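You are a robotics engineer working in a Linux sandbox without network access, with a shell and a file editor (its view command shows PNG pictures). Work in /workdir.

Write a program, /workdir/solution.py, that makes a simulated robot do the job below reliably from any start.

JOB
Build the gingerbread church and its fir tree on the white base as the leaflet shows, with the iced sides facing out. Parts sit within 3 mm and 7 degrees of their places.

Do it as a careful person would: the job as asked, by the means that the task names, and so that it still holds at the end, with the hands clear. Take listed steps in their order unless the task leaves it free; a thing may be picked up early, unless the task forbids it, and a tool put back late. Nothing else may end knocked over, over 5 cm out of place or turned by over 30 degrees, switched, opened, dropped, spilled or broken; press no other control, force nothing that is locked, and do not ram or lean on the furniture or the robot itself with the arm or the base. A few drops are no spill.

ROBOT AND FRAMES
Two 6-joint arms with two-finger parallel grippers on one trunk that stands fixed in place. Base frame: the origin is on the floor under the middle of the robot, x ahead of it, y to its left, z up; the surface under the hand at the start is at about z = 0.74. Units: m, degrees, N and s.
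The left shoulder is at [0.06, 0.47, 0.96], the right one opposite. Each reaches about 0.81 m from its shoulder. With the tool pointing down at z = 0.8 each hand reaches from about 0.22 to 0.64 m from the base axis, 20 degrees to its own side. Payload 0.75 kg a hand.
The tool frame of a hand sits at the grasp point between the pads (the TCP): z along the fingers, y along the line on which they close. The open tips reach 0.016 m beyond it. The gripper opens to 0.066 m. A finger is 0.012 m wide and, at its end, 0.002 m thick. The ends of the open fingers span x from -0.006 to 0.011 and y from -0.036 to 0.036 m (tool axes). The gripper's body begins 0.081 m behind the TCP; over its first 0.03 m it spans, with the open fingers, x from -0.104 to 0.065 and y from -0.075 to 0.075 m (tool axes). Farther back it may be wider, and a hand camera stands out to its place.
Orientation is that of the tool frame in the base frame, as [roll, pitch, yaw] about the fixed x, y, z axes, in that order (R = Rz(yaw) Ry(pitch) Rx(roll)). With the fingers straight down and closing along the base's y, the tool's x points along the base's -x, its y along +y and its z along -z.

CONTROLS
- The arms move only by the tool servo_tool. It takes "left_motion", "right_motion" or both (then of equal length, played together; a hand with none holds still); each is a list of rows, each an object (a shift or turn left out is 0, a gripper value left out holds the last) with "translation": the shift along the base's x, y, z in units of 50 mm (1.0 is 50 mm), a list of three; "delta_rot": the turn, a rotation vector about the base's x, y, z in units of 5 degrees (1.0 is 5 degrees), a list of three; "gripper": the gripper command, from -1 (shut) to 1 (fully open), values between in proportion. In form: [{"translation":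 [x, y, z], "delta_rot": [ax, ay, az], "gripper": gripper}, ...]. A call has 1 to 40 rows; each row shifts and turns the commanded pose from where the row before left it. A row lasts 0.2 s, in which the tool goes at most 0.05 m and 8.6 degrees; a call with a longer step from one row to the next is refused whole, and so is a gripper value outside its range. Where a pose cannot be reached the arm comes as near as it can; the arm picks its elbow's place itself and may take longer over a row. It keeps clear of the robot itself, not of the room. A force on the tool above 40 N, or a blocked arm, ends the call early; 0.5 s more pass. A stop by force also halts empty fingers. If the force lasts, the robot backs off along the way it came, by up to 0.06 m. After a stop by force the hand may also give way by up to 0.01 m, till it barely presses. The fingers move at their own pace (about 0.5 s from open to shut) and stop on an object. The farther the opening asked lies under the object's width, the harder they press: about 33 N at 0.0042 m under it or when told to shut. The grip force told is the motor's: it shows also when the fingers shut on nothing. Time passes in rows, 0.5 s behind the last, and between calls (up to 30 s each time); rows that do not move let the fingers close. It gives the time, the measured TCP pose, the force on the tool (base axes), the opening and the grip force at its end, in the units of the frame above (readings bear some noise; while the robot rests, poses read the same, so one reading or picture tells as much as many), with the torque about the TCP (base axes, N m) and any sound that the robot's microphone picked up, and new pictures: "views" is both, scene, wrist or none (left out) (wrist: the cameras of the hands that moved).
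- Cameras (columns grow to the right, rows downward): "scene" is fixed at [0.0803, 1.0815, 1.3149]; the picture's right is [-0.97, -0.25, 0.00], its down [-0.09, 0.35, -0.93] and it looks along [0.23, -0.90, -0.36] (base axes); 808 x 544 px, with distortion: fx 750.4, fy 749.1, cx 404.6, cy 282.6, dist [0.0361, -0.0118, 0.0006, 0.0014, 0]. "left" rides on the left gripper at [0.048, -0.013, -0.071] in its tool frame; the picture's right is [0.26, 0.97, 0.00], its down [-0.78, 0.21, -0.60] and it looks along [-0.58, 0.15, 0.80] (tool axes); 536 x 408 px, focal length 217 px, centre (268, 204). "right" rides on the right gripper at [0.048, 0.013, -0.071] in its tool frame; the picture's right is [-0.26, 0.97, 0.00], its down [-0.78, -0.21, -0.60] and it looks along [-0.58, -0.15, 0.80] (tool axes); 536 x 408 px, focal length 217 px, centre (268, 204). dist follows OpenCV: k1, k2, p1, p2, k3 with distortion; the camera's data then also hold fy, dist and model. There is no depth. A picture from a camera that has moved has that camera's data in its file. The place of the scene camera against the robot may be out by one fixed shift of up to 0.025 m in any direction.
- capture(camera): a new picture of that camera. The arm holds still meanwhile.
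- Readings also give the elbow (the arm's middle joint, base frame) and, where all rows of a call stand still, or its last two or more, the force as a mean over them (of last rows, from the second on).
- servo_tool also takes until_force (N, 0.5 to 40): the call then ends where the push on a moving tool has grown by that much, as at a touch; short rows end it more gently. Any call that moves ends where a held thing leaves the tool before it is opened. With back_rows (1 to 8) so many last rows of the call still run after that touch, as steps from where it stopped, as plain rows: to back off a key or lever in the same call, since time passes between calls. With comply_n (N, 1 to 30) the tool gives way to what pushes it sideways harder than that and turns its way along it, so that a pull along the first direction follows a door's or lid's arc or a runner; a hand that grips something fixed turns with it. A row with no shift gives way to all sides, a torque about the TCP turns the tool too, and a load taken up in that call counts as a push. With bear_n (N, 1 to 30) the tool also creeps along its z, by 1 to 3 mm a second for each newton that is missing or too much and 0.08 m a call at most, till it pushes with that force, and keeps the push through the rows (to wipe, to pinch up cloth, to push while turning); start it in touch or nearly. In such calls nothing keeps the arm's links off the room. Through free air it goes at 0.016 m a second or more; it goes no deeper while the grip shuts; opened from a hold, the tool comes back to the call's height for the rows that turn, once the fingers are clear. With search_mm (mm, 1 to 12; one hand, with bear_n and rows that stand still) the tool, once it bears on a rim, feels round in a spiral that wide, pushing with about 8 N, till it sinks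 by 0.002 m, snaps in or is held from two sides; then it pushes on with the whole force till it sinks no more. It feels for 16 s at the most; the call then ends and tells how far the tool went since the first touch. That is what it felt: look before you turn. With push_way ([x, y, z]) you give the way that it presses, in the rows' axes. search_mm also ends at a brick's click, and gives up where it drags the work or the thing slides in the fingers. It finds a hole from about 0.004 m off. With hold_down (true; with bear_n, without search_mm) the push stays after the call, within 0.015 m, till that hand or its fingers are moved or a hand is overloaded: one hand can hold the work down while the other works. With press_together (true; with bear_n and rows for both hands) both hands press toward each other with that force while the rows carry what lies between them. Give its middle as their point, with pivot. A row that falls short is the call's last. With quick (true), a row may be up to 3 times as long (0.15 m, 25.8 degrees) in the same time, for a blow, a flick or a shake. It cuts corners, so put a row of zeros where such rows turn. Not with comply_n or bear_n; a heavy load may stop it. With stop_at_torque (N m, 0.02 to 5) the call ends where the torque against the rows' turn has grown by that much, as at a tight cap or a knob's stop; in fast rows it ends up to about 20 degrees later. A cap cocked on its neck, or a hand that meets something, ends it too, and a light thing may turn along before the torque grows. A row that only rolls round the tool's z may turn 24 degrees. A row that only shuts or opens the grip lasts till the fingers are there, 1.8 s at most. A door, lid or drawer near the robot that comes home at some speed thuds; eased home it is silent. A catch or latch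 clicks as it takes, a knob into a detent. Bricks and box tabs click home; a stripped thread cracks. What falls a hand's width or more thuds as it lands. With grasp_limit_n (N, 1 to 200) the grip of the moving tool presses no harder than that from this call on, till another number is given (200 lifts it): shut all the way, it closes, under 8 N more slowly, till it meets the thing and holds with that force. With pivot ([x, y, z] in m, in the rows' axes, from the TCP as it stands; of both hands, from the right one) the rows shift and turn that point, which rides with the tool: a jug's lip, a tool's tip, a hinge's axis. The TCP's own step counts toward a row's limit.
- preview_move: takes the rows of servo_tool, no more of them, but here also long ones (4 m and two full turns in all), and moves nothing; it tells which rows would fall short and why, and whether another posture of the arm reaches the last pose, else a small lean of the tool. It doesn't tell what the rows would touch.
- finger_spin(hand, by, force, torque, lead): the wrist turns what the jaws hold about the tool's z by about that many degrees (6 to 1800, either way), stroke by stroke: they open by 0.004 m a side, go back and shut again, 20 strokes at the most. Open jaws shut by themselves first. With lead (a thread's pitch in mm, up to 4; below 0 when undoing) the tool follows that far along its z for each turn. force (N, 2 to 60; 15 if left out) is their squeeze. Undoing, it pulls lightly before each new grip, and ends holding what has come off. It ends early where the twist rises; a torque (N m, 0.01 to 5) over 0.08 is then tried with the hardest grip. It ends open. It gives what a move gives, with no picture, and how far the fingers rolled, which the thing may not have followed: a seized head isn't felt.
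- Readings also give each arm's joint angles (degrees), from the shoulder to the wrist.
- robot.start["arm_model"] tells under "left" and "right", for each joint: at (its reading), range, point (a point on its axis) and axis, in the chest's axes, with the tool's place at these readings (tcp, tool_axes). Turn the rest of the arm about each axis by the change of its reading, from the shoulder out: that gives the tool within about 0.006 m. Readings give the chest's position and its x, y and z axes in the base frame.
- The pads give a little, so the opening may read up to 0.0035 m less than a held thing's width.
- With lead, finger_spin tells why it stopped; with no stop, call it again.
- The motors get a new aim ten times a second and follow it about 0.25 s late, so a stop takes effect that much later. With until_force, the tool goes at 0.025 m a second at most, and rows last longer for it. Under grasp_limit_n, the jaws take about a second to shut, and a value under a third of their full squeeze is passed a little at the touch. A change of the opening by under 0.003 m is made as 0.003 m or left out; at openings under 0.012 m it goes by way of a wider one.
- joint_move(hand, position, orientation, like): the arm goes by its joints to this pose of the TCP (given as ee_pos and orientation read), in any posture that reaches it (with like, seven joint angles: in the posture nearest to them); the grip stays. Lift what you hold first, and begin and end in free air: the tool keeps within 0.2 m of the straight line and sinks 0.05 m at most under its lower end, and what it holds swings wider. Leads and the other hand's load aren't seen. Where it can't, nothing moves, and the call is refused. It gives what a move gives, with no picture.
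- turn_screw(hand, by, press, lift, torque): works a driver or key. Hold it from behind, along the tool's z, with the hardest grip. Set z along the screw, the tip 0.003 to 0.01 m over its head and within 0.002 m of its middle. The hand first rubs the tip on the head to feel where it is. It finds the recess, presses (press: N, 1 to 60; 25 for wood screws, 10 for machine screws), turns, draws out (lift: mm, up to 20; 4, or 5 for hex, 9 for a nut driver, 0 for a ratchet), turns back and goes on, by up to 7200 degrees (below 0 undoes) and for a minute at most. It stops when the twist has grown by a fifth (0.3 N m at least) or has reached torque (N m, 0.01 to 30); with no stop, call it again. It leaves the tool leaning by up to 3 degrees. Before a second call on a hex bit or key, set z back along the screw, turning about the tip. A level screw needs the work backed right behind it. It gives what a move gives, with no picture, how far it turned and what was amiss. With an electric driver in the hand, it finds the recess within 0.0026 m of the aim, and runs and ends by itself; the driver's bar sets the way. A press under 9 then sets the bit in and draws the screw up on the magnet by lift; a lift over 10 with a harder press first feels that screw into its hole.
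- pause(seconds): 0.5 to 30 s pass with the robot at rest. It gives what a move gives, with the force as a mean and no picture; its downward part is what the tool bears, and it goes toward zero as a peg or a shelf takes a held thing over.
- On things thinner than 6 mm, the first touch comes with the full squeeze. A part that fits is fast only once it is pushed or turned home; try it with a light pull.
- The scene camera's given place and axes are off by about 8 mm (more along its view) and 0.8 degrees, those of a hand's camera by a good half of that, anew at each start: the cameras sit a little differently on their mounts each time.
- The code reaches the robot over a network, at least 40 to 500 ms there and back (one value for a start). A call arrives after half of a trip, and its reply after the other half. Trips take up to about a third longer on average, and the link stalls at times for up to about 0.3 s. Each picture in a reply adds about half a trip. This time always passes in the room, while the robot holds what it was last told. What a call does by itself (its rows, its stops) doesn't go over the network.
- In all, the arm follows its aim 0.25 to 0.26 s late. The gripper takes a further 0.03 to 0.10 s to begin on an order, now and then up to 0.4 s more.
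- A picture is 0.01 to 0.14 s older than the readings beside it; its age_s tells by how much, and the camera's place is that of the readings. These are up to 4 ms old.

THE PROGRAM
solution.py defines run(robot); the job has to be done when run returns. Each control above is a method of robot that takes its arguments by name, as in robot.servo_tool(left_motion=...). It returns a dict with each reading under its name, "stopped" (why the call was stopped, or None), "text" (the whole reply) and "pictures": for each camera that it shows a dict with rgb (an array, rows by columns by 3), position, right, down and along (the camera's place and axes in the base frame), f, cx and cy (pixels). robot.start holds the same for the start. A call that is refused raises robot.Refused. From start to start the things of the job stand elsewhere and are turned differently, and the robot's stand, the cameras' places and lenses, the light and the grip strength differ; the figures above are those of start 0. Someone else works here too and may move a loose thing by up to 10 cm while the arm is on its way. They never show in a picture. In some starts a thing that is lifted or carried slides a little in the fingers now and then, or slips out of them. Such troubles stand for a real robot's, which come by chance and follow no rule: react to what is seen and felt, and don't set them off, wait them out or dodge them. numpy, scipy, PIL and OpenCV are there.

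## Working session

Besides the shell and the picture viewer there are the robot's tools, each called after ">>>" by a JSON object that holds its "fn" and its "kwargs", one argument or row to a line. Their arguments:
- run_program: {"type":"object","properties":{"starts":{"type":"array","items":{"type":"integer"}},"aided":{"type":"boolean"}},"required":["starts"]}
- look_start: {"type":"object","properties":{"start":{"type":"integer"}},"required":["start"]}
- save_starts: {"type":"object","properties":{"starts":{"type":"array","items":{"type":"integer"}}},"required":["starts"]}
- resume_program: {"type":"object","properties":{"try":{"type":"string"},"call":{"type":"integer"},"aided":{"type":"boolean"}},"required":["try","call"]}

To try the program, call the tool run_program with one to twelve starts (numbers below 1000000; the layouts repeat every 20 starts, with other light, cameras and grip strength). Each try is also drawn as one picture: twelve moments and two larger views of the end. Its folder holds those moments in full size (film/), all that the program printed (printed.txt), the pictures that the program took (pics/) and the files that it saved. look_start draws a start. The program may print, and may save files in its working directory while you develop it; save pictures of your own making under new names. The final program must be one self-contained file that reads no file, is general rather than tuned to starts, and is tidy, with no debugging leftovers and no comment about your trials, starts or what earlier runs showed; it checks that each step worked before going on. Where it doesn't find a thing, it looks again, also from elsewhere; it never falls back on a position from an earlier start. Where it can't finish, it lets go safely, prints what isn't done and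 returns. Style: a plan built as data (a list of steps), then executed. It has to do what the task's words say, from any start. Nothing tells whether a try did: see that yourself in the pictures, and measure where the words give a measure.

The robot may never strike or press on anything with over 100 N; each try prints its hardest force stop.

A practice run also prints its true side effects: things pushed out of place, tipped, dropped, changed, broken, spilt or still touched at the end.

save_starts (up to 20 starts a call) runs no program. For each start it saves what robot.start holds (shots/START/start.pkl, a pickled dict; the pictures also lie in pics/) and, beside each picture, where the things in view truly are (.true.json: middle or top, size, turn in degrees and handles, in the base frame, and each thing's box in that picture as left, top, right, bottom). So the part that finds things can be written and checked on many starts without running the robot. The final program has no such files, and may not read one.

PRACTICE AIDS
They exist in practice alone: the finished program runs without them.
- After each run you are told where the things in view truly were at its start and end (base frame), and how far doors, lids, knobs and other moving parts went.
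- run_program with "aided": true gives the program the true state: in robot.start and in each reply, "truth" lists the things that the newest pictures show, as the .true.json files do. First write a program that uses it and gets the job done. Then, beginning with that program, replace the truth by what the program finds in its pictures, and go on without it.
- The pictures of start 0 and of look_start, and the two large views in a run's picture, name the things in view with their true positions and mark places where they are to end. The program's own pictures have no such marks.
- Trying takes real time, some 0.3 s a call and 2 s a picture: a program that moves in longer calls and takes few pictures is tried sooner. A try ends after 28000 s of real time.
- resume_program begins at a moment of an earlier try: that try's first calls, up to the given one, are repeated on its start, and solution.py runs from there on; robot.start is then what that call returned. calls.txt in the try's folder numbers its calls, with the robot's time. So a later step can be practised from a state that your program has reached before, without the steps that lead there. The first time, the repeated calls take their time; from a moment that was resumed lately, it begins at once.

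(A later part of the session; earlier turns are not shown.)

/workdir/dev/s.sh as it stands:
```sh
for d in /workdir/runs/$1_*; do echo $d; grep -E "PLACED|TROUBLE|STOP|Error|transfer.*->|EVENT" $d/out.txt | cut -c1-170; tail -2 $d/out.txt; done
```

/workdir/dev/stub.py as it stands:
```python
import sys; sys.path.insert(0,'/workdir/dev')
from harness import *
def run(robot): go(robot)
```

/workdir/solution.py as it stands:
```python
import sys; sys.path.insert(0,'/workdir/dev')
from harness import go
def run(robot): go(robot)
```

```bash
cd /workdir && cat src/i_plan.py
```

```text
from h_arm import *  # DEV

# ---------------------------------------------------------------- finding free ways and good grips

ROOM = 22.0  # kept around everything on the way
STAND_OFF = 40.0  # from here the open hand goes straight to its grip
LIFT = 28.0  # a part is drawn straight up this far
TALLEST = 130.0  # a part that is not yet found may reach this high anywhere
ROBOT_FRONT = 182.0
ROBOT_STAND = at(ROBOT_FRONT - 200, 0, 632), (200, 1000, 200)


def box_balls(shape, frame):
    """Small balls along the edges of a shape's boxes."""
    points = []
    for middle, half in shape.boxes:
        grid = np.array(list(product(*[np.linspace(-1, 1, int(h / 9) + 2) if h > 5 else [0.0] for h in half])))
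        points.append(middle + grid[np.abs(grid).max(1) == 1] * (half - 3))
    points = apply(frame, np.vstack(points))
    return np.c_[points, np.full(len(points), 4.5)]


def loaded_balls(arm, opening=None):
    """Balls for a hand and what it holds."""
    load = [box_balls(arm.held.shape, arm.held.local)] if arm.held else []
    return np.vstack([hand_balls(opening or arm.opening), *load])


def arm_balls(arm, q, balls):
    """Middles and radii of the given balls of the hand and of balls along the forearm."""
    tool, points, _ = chain(arm.hand, q + arm.errors(q))
    forearm = points[:, 2:3] + np.linspace(0, 1, 7)[:, None] * (points[:, 3:4] - points[:, 2:3])
    return np.concatenate([apply(tool, balls[:, :3]), forearm], 1), np.r_[balls[:, 3], np.full(7, 38.0)]


class Obstacles:
    """The things and the robot's stand as boxes, a slope for the leaflet behind them, and the other arm."""

    def __init__(self, arm, without=(), other_at=None):
        self.arm, other = arm, arm.other
        self.boxes = [(thing.pose @ pose(middle), half) for thing in arm.world.things
                      if thing is not arm.held and thing not in without for middle, half in thing.shape.boxes]
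        mat = arm.world.things[0].pose
        back = max([450] + [frame[0, 3] + np.abs(frame[0, :3]) @ half for frame, half in self.boxes[1:]])
        self.boxes.append((mat @ pose((back + 30, 0, 0), ry(-50 * DEG)) @ pose((200, 0, -100)), (200, 1000, 100)))
        self.boxes.append(ROBOT_STAND)
        if arm.world.missing:
            self.boxes.append((mat, (1000, 1000, TALLEST)))
        q = other.q[None] if other_at is None else other.joints_for(np.array(other_at))
        middles, radii = arm_balls(other, q, hand_balls(other.opening))
        self.other = np.vstack(middles), np.tile(radii, len(q))

    def from_other(self, q, balls):
        """For each set of joint angles, how far the arm is from the other one (up to 40 mm)."""
        (middles, radii), (others, sizes) = arm_balls(self.arm, q, balls), self.other
        least = np.full(len(q), 40.0)
        near = (others.max(0) + 120 > middles.min(1)) & (others.min(0) - 120 < middles.max(1))
        for k in np.nonzero(near.all(1))[0]:
            least[k] = min(least[k], (cdist(middles[k], others) - radii[:, None] - sizes).min() - 10)
        return least

    def gaps(self, q, balls):
        """For each set of joint angles, how far the arm is from the nearest obstacle (up to 40 mm)."""
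        middles, radii = arm_balls(self.arm, q, balls)
        least = self.from_other(q, balls)
        low, high = (middles - radii[:, None]).min(1) - 40, (middles + radii[:, None]).max(1) + 40
        for frame, half in self.boxes:
            reach = np.abs(frame[:3, :3]) @ half
            near = ((frame[:3, 3] + reach > low) & (frame[:3, 3] - reach < high)).all(1)
            if near.any():
                out = np.abs(apply(inv(frame), middles[near])) - half
                apart = np.linalg.norm(np.maximum(out, 0), axis=-1) + np.minimum(out.max(-1), 0)
                least[near] = np.minimum(least[near], (apart - radii).min(1))
        return least

    def hidden(self, eyes, points):
        """For each place of a camera, the share of the points that it cannot see."""
        rays = eyes[:, None] - points
        rays /= np.linalg.norm(rays, axis=-1, keepdims=True)
        samples = (points + np.arange(10, 140, 7)[:, None, None, None] * rays).reshape(-1, 3)
        blocked = KDTree(self.other[0]).query(samples, distance_upper_bound=12)[0] < 12
        for frame, half in self.boxes:
            if norm(frame[:3, 3] - points.mean(0)) < 170 and max(half) < 200:
                blocked |= (np.abs(apply(inv(frame), samples)) < half).all(1)
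        return blocked.reshape(-1, *rays.shape[:2]).any(0).mean(1)


def route(arm, goal, opening=None):
    """A path of joint angles to the goal that keeps the arm and its load clear of everything."""
    balls, obstacles, chance = loaded_balls(arm, opening), Obstacles(arm), np.random.default_rng(0)
    end_gaps = obstacles.gaps(np.array([arm.wanted, goal]), balls) - 1.5
    rise_and_fold = np.array([[0, -1, 0, 0, 1, 0], [0, -1, 1.6, 0, -0.6, 0]]) * DEG
    paths = [[arm.wanted, goal]]
    for size in np.linspace(3, 45, 500):
        shares = np.abs(chance.normal(0, 0.12, (2, 1))) * [[1], [-1]] + [[0], [1]]
        vias = arm.wanted + shares * (goal - arm.wanted) + chance.uniform(0, size, (2, 2)) @ rise_and_fold
        vias = np.clip(vias + chance.normal(0, 0.12 * size * DEG, (2, 6)), LOWEST + 4 * DEG, HIGHEST - 4 * DEG)
        paths.append([arm.wanted, *vias, goal])
    best = (-np.inf, None)
    for path in paths:
        for shift, turn in ((60, 30), (12, 6)):
            q = between(path, shift, turn)
            tips = chain(arm.hand, np.vstack([arm.wanted, goal, q]))[0][:, :3, 3]
            needed = np.minimum(ROOM, (end_gaps + 0.25 * cdist(tips[2:], tips[:2])).min(1))
            spare = (obstacles.gaps(q, balls) - needed).min()
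            if spare <= best[0]:
                break
        else:
            best = (spare, path[1:])
            if spare >= 0:
                break
    if best[0] < -8:
        raise Trouble(f"there is no free way for the {arm.hand} arm")
    return best[1]


def make_room(arm, q):
    """Parks the other arm if it is empty and in the way of these joint angles."""
    if not arm.other.held and Obstacles(arm).from_other(q, hand_balls(WIDEST)).min() < (40 if arm.held else 25):
        park(arm.other)


def travel(arm, tool, opening=None, look=None):
    """Goes to a pose by a free way."""
    goal = arm.joints_for(tool)
    make_room(arm, between([arm.wanted, goal], 40, 20))
    arm.move(route(arm, goal, opening), opening, look)


def parking(arm):
    return pose(shoulder(arm.hand) + (190, 0, 80), DOWN)


def park(arm):
    if norm(gap(parking(arm), arm.pose)[:3]) > 40:
        arm.move(route(arm, arm.joints_for(parking(arm))))


def backed(tool, by=STAND_OFF):
    return tool @ pose((0, 0, -by))


def viewpoint(arm, points, towards, distance, other_at=None):
    """A free tool pose whose camera sees the points, as nearly as it can from one of the given directions."""
    lens, middle, towards = arm.view.lens, points.mean(0), np.array(towards, float)
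    ray = lens.rays((lens.width / 2, 0.25 * lens.height))
    onto_ray = orthonormal([(1, 0, 0), np.cross(ray, (1, 0, 0)) / norm(ray), ray / norm(ray)]).T
    turns = rz(np.arange(0, 360, 20) * DEG)
    axes = (turns[:, None] @ ry(np.pi + np.arange(5, 96, 13) * DEG)).reshape(-1, 1, 3, 3)
    cameras = np.vstack([pose(middle - axes[..., 2] * (distance + farther), axes @ turns @ onto_ray)
                         for farther in (0, 35, 75, 125, 190)])
    q = arm.joints_for(cameras @ inv(arm.camera.local))
    effort = np.where(leeway(q) > 5, 0.3 * np.abs(q - arm.q).max(-1) + 0.3 * cameras[..., 2, 1], np.inf)
    rolls = np.arange(len(q)), effort.argmin(1)
    cameras, q, costs = np.r_[[arm.camera.pose], cameras[rolls]], np.r_[[arm.q], q[rolls]], np.r_[-0.25, effort[rolls]]
    u, v = np.clip(lens.project(apply(inv(arm.camera.pose), points)), 0, (lens.width - 1, lens.height - 1)).astype(int).T
    costs[0] += 6 * np.mean(~shrunk(hand_mask(lens, arm.camera.local, arm.opening) == 0, 22)[v, u])
    sights = cameras[:, :3, 3] - middle
    costs += 2 * np.sqrt(2 * cdist(sights, towards, "cosine").min(1)) + np.abs(np.linalg.norm(sights, axis=1) - distance) / 70
    some = np.argsort(costs)[:min(200, np.isfinite(costs).sum())]
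    obstacles = Obstacles(arm, [arm.other.held], other_at)
    some = some[obstacles.gaps(q[some], hand_balls(WIDEST)) > 28]
    if not len(some):
        return None
    return arm.tool_at(q[some[np.argmin(costs[some] + 4 * obstacles.hidden(cameras[some, :3, 3], points))]])


# tool: its pose in the part's frame; bite: how far under the width the fingers are told to close
Grip = namedtuple("Grip", "tool width opening bite flat cost")


def grips_at(spots, yaws, tilts, width, opening, bite, flat=True):
    """Grips on spots (x, y, z, cost) of a part, closing along its y turned by a yaw, leaning sideways."""
    return [Grip(pose(spot[:3], rz(yaw * DEG) @ ry(tilt * DEG) @ DOWN) @ pose(-PAD), width, opening, bite, flat,
                 spot[3] + (tilt / 45) ** 2) for spot, yaw, tilt in product(spots, yaws, tilts)]


def plate_grips(*spots, bite=3.0):
    spots = {(x * sign, 0, z, cost) for x, z, cost in spots for sign in (-1, 1)}
    return grips_at(sorted(spots), (0, 180), range(-80, 81, 10), 8.0, 26.0, bite)


def edge_grips(x, z, across, width, bite=4.5):
    """Grips from edge to edge of a plate that lies on its face, closing at an angle to its height."""
    turns = [ry((across + half) * DEG) @ rx(side * DEG) for half, side in product((0, 180), (-90, 90))]
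    level = grips_at([(0, 0, 3.5, 0), (0, 0, 5, 1.5)], [0], (-30, -15, 0, 15, 30), width, min(width + 16, WIDEST), bite)
    return [grip._replace(tool=pose((x, 0, z), turn) @ grip.tool, flat=False) for turn, grip in product(turns, level)]


FALLEN_GRIPS = {
    GABLE: edge_grips(0, 3.5, 90, 56, 6),
    LONG_WALL: edge_grips(-49, 41, 0, 58, 6) + edge_grips(49, 41, 0, 58, 6),
    NARROW_WALL: edge_grips(0, 30, 90, 42) + edge_grips(0, 60, 90, 42),
    WIDE_WALL: edge_grips(0, 30, 90, 54) + edge_grips(0, 60, 90, 54),
    TREE_FOOT: edge_grips(0, 3.5, 90, 30),
    SPIRE_FOOT: edge_grips(0, 9, 90, 50),
    TREE_TOP: edge_grips(0, 22, 90, 47, 2.5),
    SPIRE_TOP: edge_grips(0, 2, 90, 50),
}
GRIPS = {
    GABLE: plate_grips((0, 78, 0), (20, 68, 0.6)),
    LONG_WALL: plate_grips((0, 52, 0), (10, 55, 0.5), (25, 55, 1.2), (44, 55, 2.5)),
    NARROW_WALL: plate_grips((0, 108, 0), (10, 116, 0.5), (8, 88, 0.4)),
    WIDE_WALL: plate_grips((0, 108, 0), (0, 117, 0.2), (7, 118, 0.4), (15, 116, 0.7), (14, 88, 0.7)),
    TREE_FOOT: plate_grips((0, 26, 0), (12, 40, 0.8)),
    SPIRE_FOOT: plate_grips((0, 23, 0), (10.5, 44, 0.8)),
    TREE_TOP: plate_grips((0, 55, 0), (0, 34, 0.5), bite=1.2),
    SPIRE_TOP: plate_grips((0, 64, 0), (0, 40, 0.5)),
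    ROOF: grips_at([(0, 0, 17.5, 0)], range(0, 360, 15), range(-50, 51, 10), 20.0, 44.0, 3.0, flat=False),
    STICK: grips_at([(x, 0, 3, abs(x) / 30) for x in (-20, 0, 20)], (0, 180), range(-50, 51, 10), 10.2, 28.0, 1.7),
    LID: grips_at([(0, 0, 12, 0)], (90, 270), range(-60, 61, 10), 58.0, WIDEST, 4.0),
}


def strain(arm, part, tools, openings):
    """How ill each row of tool poses suits the arm: infinite if out of reach or not free."""
    q, obstacles = arm.joints_for(tools), Obstacles(arm, [part], other_at=[parking(arm.other)])
    spare, costs = leeway(q).min(1), np.full(len(q), np.inf)
    smooth = np.abs(np.diff(q, axis=1)).max((1, 2)) < 70 * DEG
    for opening in set(openings):
        fit = (spare > 0) & smooth & np.equal(openings, opening)
        if fit.any():
            gaps = obstacles.gaps(q[fit].reshape(-1, 6), hand_balls(opening)).reshape(fit.sum(), -1).min(1)
            costs[fit] = np.where(gaps > 0.5, 3 * np.exp(-spare[fit] / 8) + 3 * np.exp(-np.abs(gaps) / 4), np.inf)
    return costs


def mistrust(arm, grips):
    """A cost for each grip that is like those with which the arm has failed."""
    return np.array([sum(1.5 * np.exp(-(norm(rotvec(grip.tool[:3, :3].T @ bad.tool[:3, :3])) / 0.4) ** 2)
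                         for bad in arm.failed) for grip in grips])


def slackened(grip):
    """The opening that lets go of a part."""
    return min(WIDEST, grip.width + 10)


def taking_costs(arm, part, places, grips):
    """The costs of taking the part, in a row for each place and a column for each grip."""
    tools = (np.array(places)[:, None] @ np.array([grip.tool for grip in grips])).reshape(-1, 4, 4)
    tools = np.stack([backed(tools), tools, shifted(tools, UP * LIFT)], 1)
    return strain(arm, part, tools, [grip.opening for grip in grips] * len(places)).reshape(len(places), len(grips))


def placing_costs(arm, part, ways, grips):
    """For each grip, the cost of the best of the ways into the place, and which that is."""
    tools = ways[:, None] @ np.array([grip.tool for grip in grips])[:, None]
    tools = np.concatenate([tools, backed(tools[:, :, -1:], 30)], 2)
    costs = np.array([strain(arm, part, some, [slackened(grip) for grip in grips]) for some in tools])
    return costs.min(0) + [grip.cost for grip in grips] + mistrust(arm, grips), costs.argmin(0)


def lies(shape):
    """The poses in which a shape rests on a level surface without a stand."""
    if not shape.stand:
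        return [np.eye(4)]
    turns = (0,) if shape is STICK else (-90, 90) if shape.sided else (-90,)
    return [pose(UP * shape.size[1] / 2, rx(turn * DEG)) @ pose(-shape.middle) for turn in turns]


def free_places(part, lie=np.eye(4), most=300):
    """Poses on the mat, among the other things, at which the part would touch nothing."""
    mat, *others = part.world.things
    taken = np.vstack([box_balls(thing.shape, thing.pose)[:, :2] for thing in others if thing is not part])
    tries = np.random.default_rng(0).uniform([*taken.min(0), 0], [*taken.max(0), 360], (6000, 3))
    places = mat.pose @ [at(x, y, 0, yaw) for x, y, yaw in tries[Delaunay(taken).find_simplex(tries[:, :2]) >= 0]] @ lie
    outlines = apply(places, box_balls(part.shape, np.eye(4))[:, :3])[..., :2]
    room = np.minimum(KDTree(taken).query(outlines)[0], outlines[..., 0] - ROBOT_FRONT).min(1)
    return places[room > ROOM][:most]


def resting_places(part):
    return [part.stand.pose @ at(0, 0, part.shape.raised)] if part.stand else free_places(part)


# An arm with the grips that it could use and what each would cost.
Choice = namedtuple("Choice", "arm grips costs")
# One arm takes the part and either goes one of the ways with it or leaves it to a taker, in the air or at rest.
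Transfer = namedtuple("Transfer", "cost part arm grip way meeting taker second in_air", defaults=[None] * 8)
RELAY_COST, DETOUR_COST = 2.5, 16.0


def hands_apart(first, second):
    balls = [hand_balls(grip.opening) for grip in (first, second)]
    middles = [apply(grip.tool, own[:, :3]) for grip, own in zip((first, second), balls)]
    return (cdist(*middles) - 1.15 * (balls[0][:, 3:] + balls[1][:, 3])).min() > 5


def meeting_in_air(part, arm, first, taker, second):
    """The cost and the pose at which one hand best passes the part to the other."""
    a, b = first.tool[:3, 2], second.tool[:3, 2]
    side, up = (b - a) * SIDE[arm.hand] / norm(b - a), -(a + b) / norm(a + b)
    yaw, roll, pitch = np.array(list(product(range(-40, 41, 20), range(-30, 31, 15), range(-60, 1, 20)))).T * DEG
    turns = rz(yaw) @ ry(pitch) @ rx(roll) @ np.array([np.cross(side, up), side, up])
    height = arm.world.things[0].pose[2, 3] + 235 + 0.5 * max(0, part.shape.size[2] - 80)
    places = np.vstack([pose((x, y, height), turns) for x, y in product((220, 300), (-70, 0, 70))])
    places = places @ pose(-apply(second.tool, PAD))
    holds = (arm, first), (taker, second)
    q = [hand.joints_for(np.stack([places @ grip.tool, backed(places @ grip.tool)], 1)) for hand, grip in holds]
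    costs = sum(3 * np.exp(-leeway(own).min(1) / 12) for own in q) + 0.3 * (1 - places[:, 2, 2])
    some = np.argsort(costs)[:8]
    costs = costs[some] + sum(taking_costs(hand, part, places[some], [grip])[:, 0] for hand, grip in holds)
    return costs.min(), places[some[costs.argmin()]]


def relay_in_air(part, giver, taker):
    """The best way to pass a part from hand to hand."""
    best, costs, tried = Transfer(np.inf), RELAY_COST + giver.costs[:, None] + taker.costs, 0
    for i, j in zip(*np.unravel_index(np.argsort(costs, None), costs.shape)):
        first, second = giver.grips[i], taker.grips[j]
        if costs[i, j] >= best.cost or tried > 12:
            break
        spaced = norm(apply(first.tool, PAD) - apply(second.tool, PAD)) > 14
        if spaced and first.tool[:3, 2] @ second.tool[:3, 2] < 0.6 and hands_apart(first, second):
            tried += 1
            cost, meeting = meeting_in_air(part, giver.arm, first, taker.arm, second)
            if costs[i, j] + cost < best.cost:
                best = Transfer(costs[i, j] + cost, part, giver.arm, first, None, meeting, taker.arm, second, True)
    return best


def relay_at_rest(part, giver, taker):
    """The best way to put a part down and take it anew."""
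    places, costs, grips = resting_places(part), RELAY_COST, []
    for choice in (giver, taker):
        some = np.argsort(choice.costs)[:3000 // len(places)]
        table = choice.costs[some] + taking_costs(choice.arm, part, places, [choice.grips[k] for k in some])
        costs = costs + table.min(1)
        grips.append([choice.grips[k] for k in some[table.argmin(1)]])
    k = costs.argmin()
    return Transfer(costs[k], part, giver.arm, grips[0][k], None, places[k], taker.arm, grips[1][k], False)


def present_grip(arm):
    return arm.grip._replace(tool=inv(arm.held.local))


def best_transfer(arms, parts, ways):
    """The cheapest way to bring one of the parts to its place, directly or by a change of grip."""
    options, givers = [Transfer(np.inf)], []
    holding = [(arm.held, arm) for arm in arms if arm.held]
    for part, arm in holding or product(parts, arms):
        if holding:
            grips, taking = [present_grip(arm)], np.zeros(1)
        else:
            fallen = part.shape in FALLEN_GRIPS and abs(part.pose[2, 1]) > 0.6
            grips = GRIPS[part.shape] + (FALLEN_GRIPS[part.shape] if fallen else [])
            taking = taking_costs(arm, part, [part.pose], grips)[0] + mistrust(arm, grips)
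        placing, way = placing_costs(arm, part, ways, grips)
        k = np.argmin(taking + placing)
        options.append(Transfer(taking[k] + placing[k], part, arm, grips[k], way[k]))
        givers.append((part, Choice(arm, grips, taking + [0.4 * min(grip.cost, 4) for grip in grips])))
    grips = GRIPS[parts[0].shape]
    takers = [Choice(arm, grips, placing_costs(arm, parts[0], ways, grips)[0]) for arm in arms]
    if min(taker.costs.min() for taker in takers) < np.inf:
        takers += [Choice(arm, grips, DETOUR_COST + np.array([abs(grip.cost - 3) for grip in grips])) for arm in arms]
    for taker, (part, giver) in product(takers, sorted(givers, key=lambda entry: entry[1].costs.min())):
        by_hand = taker.arm is not giver.arm and part.shape in FALLEN_GRIPS
        for relay in [relay_in_air] * by_hand + [relay_at_rest]:
            if RELAY_COST + giver.costs.min() + taker.costs.min() + 0.5 < min(option.cost for option in options):
                options.append(relay(part, giver, taker))
    best = min(options, key=lambda option: option.cost)
    if best.cost == np.inf:
        raise Lost(parts[0], "cannot be brought to its place by either arm")
    return best
```

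```bash
cd /workdir && cat src/j_find.py
```

```text
from i_plan import *  # DEV

# ---------------------------------------------------------------- finding the things
# Pictures are laid over each other as a map of what is unexplained; each patch is then tried for what it is.

SURE = 0.55  # the share of its edges by which a thing counts as found
CELL = 2.5
GROUND = np.dstack(np.meshgrid(np.arange(150, 800, CELL), np.arange(-800, 800, CELL)))
LEVEL, ASKEW = spread((6, 6, 0.2), (0.2, 0.2, 10)), spread(6, 10)  # doubts about a pose, in the room's axes

Shot = namedtuple("Shot", "arm q view")
Guess = namedtuple("Guess", "thing place stand doubt")
Sighting = namedtuple("Sighting", "merit share guess camera")


def camera_of(shot):
    return shot.arm.tool_at(shot.q) @ shot.arm.camera.local


def novelty(shot, known):
    """For each pixel: -1 where it shows the mat or the base, 0 for a hand or a known thing, and 1 elsewhere."""
    view, cast = shot.view, np.zeros(2)
    hues = hue(cv2.GaussianBlur(view.rgb.astype(np.float32), (5, 5), 0))

    def shows(colour):
        return np.linalg.norm(hues - cast - hue(np.array(colour)), axis=2) < 0.18

    for _ in range(3):
        cast = np.median(np.vstack([cast, hues[shows(TEAL) & ~view.hidden] - hue(np.array(TEAL))]), 0)
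    owner = Drawing(view.lens, camera_of(shot), bodies(known), 1).owner
    on_base = np.isin(owner, [k for k, thing in enumerate(known) if thing.shape is BASE])
    return np.where(shows(TEAL) | shows(WHITE) & on_base, -1, (owner <= 0) | on_base) * ~view.hidden


def cover_map(shots, known):
    """The novelty of the ground as seen from above, a little over the mat."""
    votes = np.zeros(GROUND.shape, np.float32)
    points = np.dstack([GROUND, np.full(GROUND.shape[:2], known[0].pose[2, 3] + TAB)])
    for shot in shots:
        near, image = apply(inv(camera_of(shot)), points), novelty(shot, known).astype(np.float32)
        pixels = shot.view.lens.project(near).astype(np.float32)
        laid = cv2.remap(np.dstack([image, abs(image)]), pixels, None, cv2.INTER_LINEAR)
        votes += laid * (300 / np.linalg.norm(near, axis=2, keepdims=True)) ** 4
    return votes[..., 0] / (votes[..., 1] + 0.02)


def footprint(shape, place, origin, size):
    """The cells of a map with this origin and size that the lower part of a shape covers."""
    cells = np.zeros(size, np.uint8)
    corners = apply(place, shape.boxes[:, :1] + shape.boxes[:, 1:] * list(product((-1, 1), repeat=3)))
    for box in corners[corners[..., 2].min(1) < corners[..., 2].min() + 20]:
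        cv2.fillConvexPoly(cells, cv2.convexHull(np.rint((box[:, :2] - origin) / CELL).astype(np.int32)), 1)
    return cells


def likeness(cover, shape, stand, lie):
    """For each cell, how well the shape's footprint fits there (up to 2), and at which yaw."""
    half, yaws, scores = int(norm(shape.size) / 2 / CELL) + 10, np.arange(0, 180 if lie[2, 2] > 0.5 else 360, 6), []
    for yaw in yaws:
        inside = np.max([footprint(own, at(0, 0, 0, yaw) @ lie, -half * CELL, (2 * half + 1,) * 2)
                         for own in (shape, stand) if own], 0)
        around = cv2.dilate(inside, np.ones((9, 9), np.uint8)) - inside
        kernel = inside / inside.sum() - around / around.sum()
        scores.append(cv2.filter2D(cover, -1, kernel, borderType=cv2.BORDER_CONSTANT))
    return np.max(scores, 0), yaws[np.argmax(scores, 0)]


def set_out(guess, scale=1.0):
    """Enters a thing, with its stand, as found on the mat."""
    thing, world = guess.thing, guess.thing.world
    lowest, mat = thing, world.things[0]
    thing.put(mat, guess.place, spread(0.05, 0.05))
    if guess.stand:
        if thing.stand:
            world.things.remove(thing.stand)
        local = inv(mat.pose) @ guess.place @ at(0, 0, -thing.shape.raised)
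        lowest = thing.stand = world.add(guess.stand, mat, local, spread(0.05, 0.05))
        thing.put(lowest, guess.place, spread((0.4, 0.3, 0.1), (0.7, 0.1, 0.5)))
    lowest.unsettle(guess.doubt * scale, lowest.level())
    world.things.append(thing)
    world.missing.remove(thing)


def sighting(guess, shots, known, play):
    """Tries a guess on the pictures that would show most of it, with this play in the cameras' poses."""
    trial, shape = World(), guess.thing.shape
    for thing in known:
        if thing.shape in (MAT, BASE) or norm(gap(thing.pose, guess.place)[:2]) < 140:
            trial.add(thing.shape, None, thing.pose, spread(0.2, 0.02))
    count = len(trial.things)
    trial.missing.append(Thing(trial, shape, None, guess.place, spread(1, 1)))
    set_out(guess._replace(thing=trial.missing[0]))

    def shown(shot):
        owner = Drawing(shot.view.lens.scaled(0.25), camera_of(shot), bodies(trial.things), 1).owner
        return (owner >= count) & (cv2.resize(shot.view.hidden.astype(np.uint8), owner.shape[::-1]) == 0)

    found, due, camera = 0.0, 40.0, None
    for shot in sorted(shots, key=lambda shot: -shown(shot).sum())[:3]:
        if shown(shot).sum() > 20:
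            camera = Frame(trial, None, camera_of(shot), play)
            view = shot.view.cropped(4 * np.argwhere(shown(shot)), 48)
            trial.fit(view, camera, WIDE if shape is not BASE else WIDER[:2] + WIDER)
            found += sum(thing.match * thing.edges for thing in trial.things[count:])
            due += sum(thing.edges for thing in trial.things[count:])
    place = trial.things[count].pose @ at(0, 0, shape.raised if guess.stand else 0)
    return Sighting(found - 0.35 * due, found / due, guess._replace(place=place), camera and camera.pose)


def best_sighting(guesses, *evidence):
    """The best of the guesses, after trying it also with its other face to the front and, if it has strayed, askew."""
    seen = max((sighting(guess, *evidence) for guess in guesses), key=lambda option: option.merit)
    if seen.guess.thing.haunts and not seen.guess.stand:
        askew = sighting(seen.guess._replace(doubt=ASKEW), *evidence)
        seen = askew if askew.share > seen.share + 0.08 else seen
    turned = sighting(seen.guess._replace(place=seen.guess.place @ at(0, 0, 0, 180)), *evidence)
    note("seen", seen.guess.thing.name, seen.guess.place[:3, 3], int(seen.merit), seen.share, int(turned.merit), turned.share)  # DEV
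    return max(seen, turned, key=lambda option: option.merit)


def sightings(sought, shots, play):
    """Yields what best explains each place worth a look, the likeliest first; sought may shrink meanwhile."""
    world, kinds = sought[0].world, []
    known = [thing for thing in world.things if thing not in sought]
    for thing in [thing for thing in sought if thing.haunts]:
        yield best_sighting([Guess(thing, place, None, LEVEL) for place in thing.haunts], shots, known, play)
    cover = cover_map(shots, known)
    settled, floor = np.zeros(cover.shape, np.uint8), np.zeros(cover.shape)
    for thing in known:
        floor += BASE_TOP * (thing.shape is BASE) * footprint(thing.shape, thing.pose, GROUND[0, 0], cover.shape)
    for shape, strayed in {thing.shape: thing.haunts for thing in sought}.items():
        ways = [(shape.stand, at(0, 0, shape.raised))] if shape.stand else []
        ways += [(None, lie) for lie in lies(shape) if strayed or not shape.stand]
        kinds += [(shape, stand, lie, *likeness(cover, shape, stand, lie)) for stand, lie in ways]
    while sought:
        for thing in set(world.things) - set(known) - set(sought):
            settled |= footprint(thing.shape, thing.pose, GROUND[0, 0], cover.shape)
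        wanted = {thing.shape: thing for thing in sought}
        kinds = [kind for kind in kinds if kind[0] in wanted]
        best = np.max([scores for *_, scores, _ in kinds], 0) * (1 - settled)
        if best.max() < 0.55:
            return
        patch = np.linalg.norm(GROUND - GROUND.reshape(-1, 2)[best.argmax()], axis=2) < 20
        settled, guesses = settled | patch, []
        for shape, stand, lie, scores, yaws in kinds:
            k = scores[patch].argmax()
            place = known[0].pose @ at(*GROUND[patch][k], floor[patch][k], yaws[patch][k])
            turns = (0, 90) if shape is LID else (0, 180) if shape.sided else (0,)
            if scores[patch][k] > 0.75 * best.max():
                guesses += [Guess(wanted[shape], place @ at(0, 0, 0, turn) @ lie, stand, LEVEL) for turn in turns]
        yield best_sighting(guesses, shots, known, play)


def glance(arm, spot, toward, distance):
    """Takes a picture of a spot on the mat from a given side, if the arm can."""
    tool = viewpoint(arm, apply(arm.world.things[0].pose, [(*spot, 20)]), [toward], distance, [parking(arm.other)])
    if tool is None:
        return []
    travel(arm, tool, WIDEST, look=True)
    return [Shot(arm, arm.q, arm.view)]


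def sight_base(arm, base):
    """Looks for the base with one hand's camera; its known shape tells how far that arm is out."""
    world, side = arm.world, SIDE[arm.hand]
    for spot in (None, (450, 0), (400, 120 * side), (520, 60 * side), (400, 350 * side), (300, 0), (450, -150 * side)):
        unfitted = world.state()
        shots = glance(arm, spot, (-0.3, 0.3 * side, 1), 330) if spot else [Shot(arm, arm.q, arm.view)]
        world.restore(unfitted)
        for seen in islice(sightings([base], shots, spread(10, 4)), 3 * len(shots)):
            if seen.share > 0.7:
                if base in world.missing:
                    set_out(seen.guess._replace(doubt=spread((60, 60, 0.1), (0, 0, 15))))
                for doubt in (spread(15, 3), spread(4, 1)):
                    world.pin(base, arm.camera, *[inv(seen.camera) @ seen.guess.place] * 2, doubt)
                arm.study()
                return shots
    raise Trouble(f"the {arm.hand} hand's camera does not find the base")


def stations(shots, known):
    """Spots spread evenly over the mat as far as these pictures show it."""
    bare = cv2.erode((cover_map(shots, known) < -0.3).astype(np.uint8), np.ones((7, 7), np.uint8))
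    low, high = np.percentile(GROUND[bare > 0], (0.5, 99.5), axis=0)
    xs, ys = (np.linspace(a, b, 2 * int((b - a) / 230) + 3)[1::2] for a, b in zip(low, high))
    return [(x, y) for k, y in enumerate(ys) for x in xs[::(-1) ** k]]


def search(arms, spots):
    """Looks at these spots, from one side after another, until nothing is missing."""
    world, shots = arms[0].world, []
    for x, y, distance in ((-0.45, 0.1, 240), (0.1, 0.6, 220), (-0.9, -0.3, 220)):
        if not (world.missing and spots):
            break
        for spot in spots:
            arm = max(arms, key=lambda arm: SIDE[arm.hand] * spot[1])
            shots += glance(arm, spot, (x, y * SIDE[arm.hand], 1), distance)
        for seen in islice(sightings(world.missing, shots, spread(3, 0.6)), 8 * len(shots)):
            if seen.share > SURE:
                set_out(seen.guess, 0.35)
        for arm, q, view in shots[-len(spots):]:
            now, arm.q = arm.q, q
            world.explain(view, arm)
            arm.q = now
    return shots


def take_stock(arms, shapes):
    """Finds the base and one part for each of the shapes."""
    world = arms[0].world
    mat = world.add(MAT, None, at(0, 0, 748), spread((0.01, 0.01, 4), 0.02))
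    world.missing += [Thing(world, shape, mat, np.eye(4), spread(1, 1)) for shape in (BASE, *shapes)]
    base, shots = world.missing[0], []
    for arm in arms:
        seat = seat_of_camera(arm.hand, arm.view.lens, arm.view.rgb, arm.opening)
        arm.camera.put(arm, arm.pose @ seat, spread(1, 0.4))
        arm.look()
    for arm in arms:
        shots += sight_base(arm, base)
    base.placed = True
    for _ in range(2):
        world.spots = stations(shots, world.things)
        shots += search(arms, world.spots)
```

```bash
cd /workdir && cat > dev/build.py <<'EOF'
import glob,sys,re
DOC='''"""Builds the gingerbread church and its fir tree with two soft arms.

The hand cameras are fitted to a drawn model of the kit; one Kalman filter turns those fits into the poses of
all parts and into corrections of both arms. PLAN, at the end, lists the steps; each is planned, carried out
and checked by sight, and tried again after a mishap.
"""
'''
out=DOC
for f in sorted(glob.glob('/workdir/src/*.py')):
    s=''.join(l for l in open(f) if not l.rstrip().endswith('# DEV')).strip('\n')
    out+=('\n' if out==DOC else '\n\n')+s+'\n'
open(sys.argv[1] if len(sys.argv)>1 else '/workdir/solution.py','w').write(out)
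compile(out,'x','exec')
print(len(out.splitlines()),'lines; long:',[(i+1,len(l)) for i,l in enumerate(out.splitlines()) if len(l)>120], re.findall(r'note\(|HOOK|\.said|DEV',out))
EOF
python dev/build.py /tmp/sol.py && cd /tmp && python -c "import sol; print(len(sol.PLAN))"; cp /workdir/solution.py /workdir/dev/stub.py
```

```text
2092 lines; long: [(1296, 121), (1299, 126), (1734, 127)] []
16
```

>>> {"fn": "run_program", "kwargs": {
  "starts": [32,22],
  "aided": true
}}

```text
start 32: the program ran to its end; ended at 1083 s after 422 calls; force stops 0; side effects: church fir top is still touched; picture: runs/019_start32/film.png
truly, at the start (base frame, m): gingerbread gable wall middle [0.53, -0.12, 0.802], turned -90.0 degrees; gingerbread gable wall middle [0.53, -0.265, 0.802], turned -90.0 degrees; gingerbread long wall middle [0.44, -0.135, 0.785], turned -90.0 degrees; gingerbread long wall middle [0.44, -0.275, 0.785], turned -90.0 degrees; gingerbread narrow tower wall middle [0.53, 0.49, 0.813], turned -90.0 degrees; gingerbread narrow tower wall middle [0.53, 0.405, 0.813], turned -90.0 degrees; gingerbread wide tower wall middle [0.53, 0.315, 0.813], turned -90.0 degrees; gingerbread wide tower wall middle [0.425, 0.475, 0.813], turned -90.0 degrees; gingerbread spire foot middle [0.425, 0.32, 0.779], turned -90.0 degrees; gingerbread spire top middle [0.425, 0.395, 0.804], turned -90.0 degrees; gingerbread fir tree foot middle [0.315, 0.36, 0.777], turned -90.0 degrees; gingerbread fir tree top middle [0.315, 0.46, 0.787], turned -90.0 degrees; gingerbread roof middle [0.3, 0.0, 0.762], turned -90.0 degrees; gingerbread roof middle [0.3, 0.19, 0.762], turned -90.0 degrees; peppermint stick middle [0.295, -0.23, 0.763], turned -90.0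 degrees; gingerbread tower lid middle [0.363, -0.338, 0.757], turned 70.0 degrees
truly, at the end (base frame, m): gingerbread gable wall middle [0.46, -0.02, 0.808], turned 0.0 degrees; gingerbread gable wall middle [0.46, 0.103, 0.808], turned 180.0 degrees; gingerbread long wall middle [0.419, 0.041, 0.791], turned -90.0 degrees; gingerbread narrow tower wall middle [0.461, 0.173, 0.819], turned -180.0 degrees; gingerbread wide tower wall middle [0.434, 0.15, 0.819], turned -90.0 degrees; gingerbread wide tower wall middle [0.487, 0.149, 0.82], turned 90.0 degrees; gingerbread spire foot middle [0.462, 0.149, 0.912], turned 180.0 degrees; gingerbread spire top middle [0.425, 0.395, 0.804], turned -90.0 degrees; gingerbread fir tree foot middle [0.415, 0.211, 0.783], turned 180.0 degrees; gingerbread fir tree top middle [0.235, 0.467, 1.017], turned 179.0 degrees; gingerbread roof middle [0.425, 0.042, 0.85], turned -90.0 degrees; gingerbread roof middle [0.495, 0.041, 0.85], turned 90.0 degrees; peppermint stick middle [0.46, 0.041, 0.867], turned 90.0 degrees; gingerbread tower lid middle [0.462, 0.149, 0.884], turned 90.0 degrees
Stopped: the fir tree top slipped out of the fingers. Not in place: fir tree top, spire top

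start 22: the program ran to its end; ended at 1027 s after 356 calls; force stops 0; side effects: none; picture: runs/019_start22/film.png
truly, at the start (base frame, m): gingerbread gable wall middle [0.53, -0.17, 0.802], turned -90.0 degrees; gingerbread gable wall middle [0.53, -0.315, 0.802], turned -90.0 degrees; gingerbread long wall middle [0.44, -0.185, 0.785], turned -90.0 degrees; gingerbread long wall middle [0.44, -0.325, 0.785], turned -90.0 degrees; gingerbread narrow tower wall middle [0.53, 0.44, 0.813], turned -90.0 degrees; gingerbread narrow tower wall middle [0.53, 0.355, 0.813], turned -90.0 degrees; gingerbread wide tower wall middle [0.53, 0.265, 0.813], turned -90.0 degrees; gingerbread wide tower wall middle [0.425, 0.425, 0.813], turned -90.0 degrees; gingerbread spire foot middle [0.425, 0.27, 0.779], turned -90.0 degrees; gingerbread spire top middle [0.425, 0.345, 0.804], turned -90.0 degrees; gingerbread fir tree foot middle [0.315, 0.31, 0.777], turned -90.0 degrees; gingerbread fir tree top middle [0.315, 0.41, 0.787], turned -90.0 degrees; gingerbread roof middle [0.3, -0.05, 0.762], turned -90.0 degrees; gingerbread roof middle [0.3, 0.14, 0.762], turned -90.0 degrees; peppermint stick middle [0.295, -0.28, 0.763], turned -90.0 degrees; gingerbread tower lid middle [0.345, -0.34, 0.757], turned 174.0 degrees
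truly, at the end (base frame, m): gingerbread gable wall middle [0.46, -0.069, 0.808], turned 0.0 degrees; gingerbread gable wall middle [0.46, 0.053, 0.808], turned 180.0 degrees; gingerbread long wall middle [0.419, -0.008, 0.791], turned -90.0 degrees; gingerbread narrow tower wall middle [0.461, 0.123, 0.819], turned 180.0 degrees; gingerbread wide tower wall middle [0.434, 0.1, 0.819], turned -90.0 degrees; gingerbread wide tower wall middle [0.486, 0.1, 0.82], turned 89.0 degrees; gingerbread spire foot middle [0.461, 0.099, 0.912], turned 180.0 degrees; gingerbread spire top middle [0.461, 0.099, 0.946], turned 90.0 degrees; gingerbread fir tree foot middle [0.416, 0.162, 0.783], turned 180.0 degrees; gingerbread fir tree top middle [0.416, 0.161, 0.805], turned 90.0 degrees; gingerbread roof middle [0.495, -0.008, 0.85], turned -90.0 degrees; gingerbread roof middle [0.425, -0.008, 0.85], turned 90.0 degrees; peppermint stick middle [0.46, -0.009, 0.867], turned 90.0 degrees; gingerbread tower lid middle [0.461, 0.099, 0.884], turned 89.0 degrees
```

```bash
cd /workdir && bash dev/s.sh 019
```

```text
/workdir/runs/019_start22
29 PLACED gable wall [-0.74 -0.11 -0.25 | 0.19 0.31 0.03] 0.60 0.36
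47 PLACED gable wall [-0.60 -0.34 0.03 | -0.02 0.12 0.02] 0.59 0.13
69 PLACED long wall [-0.58 0.93 -0.94 | 0.58 0.29 -0.04] 1.18 0.65
91 PLACED long wall [-0.29 -0.00 -0.35 | -0.10 0.02 -0.13] 0.46 0.16
113 PLACED narrow tower wall [0.22 0.59 -0.76 | 0.24 -0.21 0.64] 0.83 0.71
130 PLACED narrow tower wall [0.09 -0.32 -0.10 | -0.13 0.12 -0.32] 0.30 0.36
147 PLACED wide tower wall [0.29 0.09 -0.77 | 0.10 -0.19 -0.00] 0.77 0.21
166 PLACED wide tower wall [0.13 0.52 -0.73 | 0.36 -0.11 0.11] 0.75 0.39
166 transfer 5.1 roof right [ 0.  0. 18.] t0 -> right [ 0.  0. 18.] t50 at [ 279. -100.  749.]
195 PLACED roof [-0.25 -0.46 0.01 | 0.71 0.21 -0.44] 0.64 0.86
203 STOP True stopped in row 5 (left hand): the held thing left the tool; the commanded pose is now the measured one time: 590.5
203 TROUBLE the roof slipped out of the fingers
219 PLACED roof [0.03 0.44 -0.11 | -0.69 -0.32 -0.33] 0.60 0.83
239 PLACED peppermint stick [-0.59 0.03 0.24 | 0.93 0.92 -0.29] 0.64 0.97
239 transfer 8.1 tower lid right [ 0.  0. 12.] t10 -> left [ 0.  0. 12.] t10 at [296.  12. 749.]
272 PLACED tower lid [0.17 -0.91 -0.14 | 0.03 -0.53 -0.37] 0.93 0.64
291 PLACED fir tree foot [0.68 -0.18 -0.37 | -0.00 -0.59 -0.28] 0.57 0.65
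309 PLACED spire foot [-1.20 0.32 -0.30 | -0.13 0.53 -0.19] 1.05 0.57
330 PLACED fir tree top [0.02 0.93 0.25 | 0.53 0.87 -0.39] 0.86 1.09
351 PLACED spire top [0.65 -0.69 0.60 | -0.11 -1.13 0.95] 0.94 1.48
355 #151 r t1022/2073 gable wall 769 0.81 5632 0.89 | 0.82
355 over base 7884 1.00 0.82 roof 2560 0.91 0.76 fir tree foot 201 0.98 0.91 fir tree top 191 0.98 0.91 tower lid 436 0.99 0.53 peppermint stick 974 1.00 0.54 spire foot 5 0.67 0.00 long wall 24 0.96 0.00 spire top 0 0.00 0.00 long wall 0 0.00 0.00 wide tower wall 272 0.94 0.96 wide tower wall 309 1.00 0.73 narrow tower wall 1021 0.96 0.72 narrow tower wall 31 0.72 0.00 gable wall 50 0.94 0.94 gable wall 5632 0.89 0.81 roof 6600 0.97 0.92
/workdir/runs/019_start32
11 transfer 4.8 gable wall right [20.  0. 68.] t60 -> left [-20.   0.  68.] t0 at [187.  31. 947.]
40 PLACED gable wall [-0.76 0.43 0.01 | 0.14 0.36 -0.16] 0.53 0.42
40 transfer 4.7 gable wall right [20.  0. 68.] t50 -> left [ 0.  0. 78.] t30 at [297. -41. 929.]
67 PLACED gable wall [0.34 0.21 -0.30 | 0.22 -0.25 0.13] 0.33 0.36
67 transfer 6.5 long wall right [44.  0. 55.] t70 -> left [10.  0. 55.] t10 at [202.  49. 936.]
106 PLACED long wall [0.16 0.86 -0.06 | 1.03 0.49 -0.40] 0.52 1.21
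124 PLACED long wall [1.20 -0.85 0.40 | -0.40 -0.95 -0.00] 0.95 1.03
145 PLACED narrow tower wall [0.07 -0.73 1.36 | -0.10 -0.00 -0.34] 1.50 0.35
171 PLACED narrow tower wall [-0.11 0.65 -0.86 | 0.30 -0.15 0.01] 0.96 0.34
188 PLACED wide tower wall [-0.47 -0.30 -0.78 | 0.11 -0.18 0.18] 1.11 0.28
206 PLACED wide tower wall [-0.50 0.13 -0.87 | 0.06 0.13 -0.26] 0.95 0.30
206 transfer 5.0 roof left [ 0.  0. 18.] t10 -> left [ 0.  0. 18.] t40 at [291. 232. 749.]
234 PLACED roof [-0.07 0.13 0.19 | -0.81 0.07 0.03] 0.37 0.81
257 PLACED roof [0.08 -0.41 -0.06 | 0.76 -0.19 0.19] 0.58 0.81
273 PLACED peppermint stick [-0.21 -0.07 0.48 | -0.11 0.12 0.27] 0.53 0.30
273 transfer 6.2 tower lid right [ 0.  0. 12.] t10 -> left [ 0.  0. 12.] t0 at [301.   8. 750.]
309 PLACED tower lid [-1.07 -1.45 0.04 | -0.16 0.17 0.18] 1.77 0.29
327 PLACED fir tree foot [-0.02 -0.32 -0.53 | -0.20 0.79 -0.27] 0.68 0.86
345 PLACED spire foot [1.13 0.77 -0.47 | 0.27 0.11 -0.16] 1.42 0.33
351 STOP False stopped in row 2 (left hand): the held thing left the tool; the commanded pose is now the measured one time: 874.9
351 TROUBLE the left arm was stopped
353 TROUBLE the fir tree top is not where it was
355 transfer 21.2 fir tree top left [ 0.  4. 22.] t120 -> right [ 0.  0. 55.] t80 at [276. -31. 954.]
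371 transfer 20.9 fir tree top right [ 0. -0. 55.] t80 -> left [ 0.  0. 34.] t80 at [237.  56. 959.]
382 transfer 20.6 fir tree top left [ 0. -0. 32.] t80 -> right [ 0.  0. 55.] t80 at [247.  47. 943.]
391 transfer 20.9 fir tree top right [-0.  0. 55.] t80 -> left [ 0.  0. 34.] t80 at [237.  56. 959.]
400 TROUBLE no grip suits the fir tree top
400 transfer 20.6 fir tree top left [-0. -0. 34.] t80 -> right [ 0.  0. 55.] t80 at [247.  47. 943.]
409 transfer 20.9 fir tree top right [ 1. -0. 56.] t80 -> left [ 0.  0. 34.] t80 at [237.  56. 959.]
414 STOP False stopped in row 3 (right hand): the held thing left the tool; the commanded pose is now the measured one time: 1056.2
414 TROUBLE the left arm was stopped
416 transfer 20.2 fir tree top right [ 1.  0. 61.] t82 -> left [ 0.  0. 34.] t70 at [235. -17. 959.]
417 STOP True stopped in row 3 (right hand): the held thing left the tool; the commanded pose is now the measured one time: 1064.5
417 TROUBLE the left arm was stopped
417 transfer 20.2 fir tree top right [ 1.  0. 61.] t82 -> left [ 0.  0. 34.] t70 at [235. -17. 959.]
418 TROUBLE the fir tree top slipped out of the fingers
422 STOP True None time: 1082.7
left_joint angles: [0.3, -33.0, 0.0, 124.1, 1.2, 86.9, -2.0]
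left_elbow: [-0.054, 0.4708, 1.24
```

```bash
cd /workdir && awk '$1>=345' runs/019_start32/out.txt | grep -E '^[0-9]' | cut -c1-200 | head -120; grep -n "left the tool" runs/019_start32/calls.txt | head -3 | cut -c1-300
```

```text
345 #143 l t861/1787 spire foot 265 0.34 2137 1.00 | 0.77 0.34 0.32
345 PLACED spire foot [1.13 0.77 -0.47 | 0.27 0.11 -0.16] 1.42 0.33
345 STEP 14 fir tree top
345 transfer 1.2 fir tree top left [ 0.  0. 55.] t10
346 #144 l t868/1796 fir tree top 209 0.93 1354 0.99 | 0.90
347 #145 l t870/1801 fir tree top 280 0.77 2544 0.99 | 0.88 0.68 0.67 0.77 TAKEN [0.07 -0.75 0.15 | -0.75 -0.10 -0.64]
347 grasp [-1.31 0.76 -2.01 | 0.36 -0.02 0.50]
351 STOP False stopped in row 2 (left hand): the held thing left the tool; the commanded pose is now the measured one time: 874.9
351 TROUBLE the left arm was stopped
352 #146 l t877/1817 fir tree top 180 0.30 1209 0.69 | 0.84
352 transfer 1.2 fir tree top left [ 0.  0. 55.] t10
353 #147 l t884/1829 fir tree top 213 0.29 1364 0.35 | 0.90 0.29 0.38 0.32
353 TROUBLE the fir tree top is not where it was
354 #148 l t886/1833 spire top 622 0.86 2579 0.98 | 0.90
355 #149 l t888/1837 spire top 0 0.00 7 0.88 | 0.88
355 seen fir tree top [308.4 462.5 749. ] -113 0.03 -116 0.03
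355 seen fir tree top [310.  462.  764.9] 371 0.78 402 0.80
355 transfer 21.2 fir tree top left [ 0.  4. 22.] t120 -> right [ 0.  0. 55.] t80 at [276. -31. 954.]
356 #150 l t895/1849 fir tree top 831 0.89 6348 0.99 | 0.90
357 #151 l t897/1854 fir tree top 1190 0.79 11192 0.99 | 0.84 0.79 0.83
357 grasp [0.88 0.95 1.63 | -0.40 -0.43 -0.00]
359 shut 2.50 45.70 6.10
360 #152 l t902/1865 fir tree top 1080 0.73 10808 0.99 | 0.91 0.73 0.80
362 #153 l t915/1890 fir tree top 1007 0.73 10312 0.99 | 0.85 0.62 0.73 TAKEN [-0.18 0.11 0.34 | -0.05 -0.54 -0.21]
363 #154 r t921/1904 fir tree top 195 0.55 1337 0.96 | 0.84 0.01 0.43 TAKEN [0.22 -0.14 -1.65 | -2.11 0.00 -2.92] 0.44 0.55 TAKEN [3.57 0.17 0.23 | -1.75 0.31 -2.50]
364 #155 r t925/1912 fir tree top 173 0.37 2039 0.92 | 0.83 0.37 0.21 0.34
364 grasp [0.55 1.40 0.97 | 0.95 0.15 0.72]
367 shut 1.20 7.60 2.90
371 transfer 20.9 fir tree top right [ 0. -0. 55.] t80 -> left [ 0.  0. 34.] t80 at [237.  56. 959.]
372 #156 r t945/1954 fir tree top 109 0.72 1982 0.98 | 0.89 0.35 0.43 0.72 TAKEN [-8.58 -0.04 2.00 | 0.65 3.93 0.79] 0.61
373 #157 l t951/1967 fir tree top 164 0.73 1426 0.99 | 0.72 0.73 0.73 0.80
374 #158 l t954/1974 fir tree top 334 0.71 3556 0.98 | 0.69 0.57 0.71 TAKEN [-0.66 -0.03 0.83 | 0.21 -1.50 0.00] 0.58
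374 grasp [-0.05 1.84 1.76 | 1.66 -0.59 0.84]
376 shut 1.20 7.20 1.60
378 shut 1.38 7.00 2.50
382 transfer 20.6 fir tree top left [ 0. -0. 32.] t80 -> right [ 0.  0. 55.] t80 at [247.  47. 943.]
383 #159 l t972/2019 fir tree top 272 0.04 3799 0.93 | 0.50 0.46 0.04 0.16
384 #160 r t980/2041 fir tree top 0 0.00 0 0.00 | 0.94 0.00 0.00
385 #161 r t983/2048 fir tree top 0 0.00 1 0.50 | 0.91 0.00 0.00
385 grasp [-0.54 -1.41 0.66 | 0.18 0.23 -0.12]
387 shut 1.20 7.00 2.90
391 transfer 20.9 fir tree top right [-0.  0. 55.] t80 -> left [ 0.  0. 34.] t80 at [237.  56. 959.]
392 #162 r t994/2077 fir tree top 503 0.42 5026 0.97 | 0.92 0.08 0.29 TAKEN [2.35 -0.02 -0.18 | -0.10 -3.14 -0.28] 0.42 TAKEN [4.42 -0.31 3.87 | -1.04 -6.18 -0.83]
393 #163 l t999/2091 fir tree top 174 0.78 1378 1.00 | 0.75 0.18 0.67 TAKEN [-0.68 0.03 -4.00 | 0.81 9.17 0.66] 0.65 0.78 TAKEN [12.91 0.09 -16.40 | 0.69 -0.67 0.90]
394 #164 l t1002/2102 fir tree top 409 0.60 5029 0.98 | 0.79 0.22 0.60 TAKEN [-11.61 0.10 12.42 | 0.25 5.79 -0.38] 0.47 0.32
394 grasp [-0.97 -12.25 -9.33 | 3.43 -2.59 3.70]
396 shut 1.20 7.00 2.60
400 TROUBLE no grip suits the fir tree top
400 transfer 20.6 fir tree top left [-0. -0. 34.] t80 -> right [ 0.  0. 55.] t80 at [247.  47. 943.]
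401 #165 l t1020/2144 fir tree top 278 0.38 3843 0.98 | 0.50 0.44 0.22 0.38 TAKEN [2.72 0.20 0.28 | 1.01 -5.03 1.14] 0.28 0.23
402 #166 r t1029/2165 fir tree top 0 0.00 0 0.00 | 0.93 0.00 0.00
403 #167 r t1031/2173 fir tree top 8 0.00 30 0.29 | 0.92 0.00 0.00
403 grasp [-0.24 -1.62 -0.49 | -0.06 0.20 0.20]
405 shut 1.20 7.00 3.00
409 transfer 20.9 fir tree top right [ 1. -0. 56.] t80 -> left [ 0.  0. 34.] t80 at [237.  56. 959.]
410 #168 r t1043/2200 fir tree top 483 0.38 4601 0.97 | 0.93 0.07 0.01 0.38 TAKEN [17.94 -0.35 7.11 | -1.30 -4.53 -0.52]
411 #169 l t1048/2213 fir tree top 162 0.68 1523 1.00 | 0.71 0.00 0.27 TAKEN [2.00 -0.14 -1.20 | 1.68 1.99 0.75] 0.43 TAKEN [8.11 -0.10 -6.22 | 1.32 8.77 1.10] 0.68 TAKEN [-4.56 -0.00 -16.91 | 0.53 0.
412 #170 l t1051/2222 fir tree top 360 0.66 4457 0.98 | 0.77 0.37 0.60 TAKEN [-2.41 0.36 8.39 | 0.02 5.37 0.30] 0.66 TAKEN [-2.64 0.35 9.30 | -0.02 6.19 0.33]
412 grasp [-3.62 -8.40 -5.93 | 2.83 -3.14 4.94]
414 STOP False stopped in row 3 (right hand): the held thing left the tool; the commanded pose is now the measured one time: 1056.2
414 TROUBLE the left arm was stopped
415 #171 l t1059/2240 fir tree top 44 0.00 914 0.55 | 0.39 0.35 0.25
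416 #172 r t1062/2249 fir tree top 11 0.00 137 0.35 | 0.93 0.00 0.00 0.00
416 transfer 20.2 fir tree top right [ 1.  0. 61.] t82 -> left [ 0.  0. 34.] t70 at [235. -17. 959.]
417 STOP True stopped in row 3 (right hand): the held thing left the tool; the commanded pose is now the measured one time: 1064.5
417 TROUBLE the left arm was stopped
417 transfer 20.2 fir tree top right [ 1.  0. 61.] t82 -> left [ 0.  0. 34.] t70 at [235. -17. 959.]
418 TROUBLE the fir tree top slipped out of the fingers
420 #173 r t1070/2271 fir tree top 316 0.02 3657 0.48 | 0.70
422 STOP True None time: 1082.7
```

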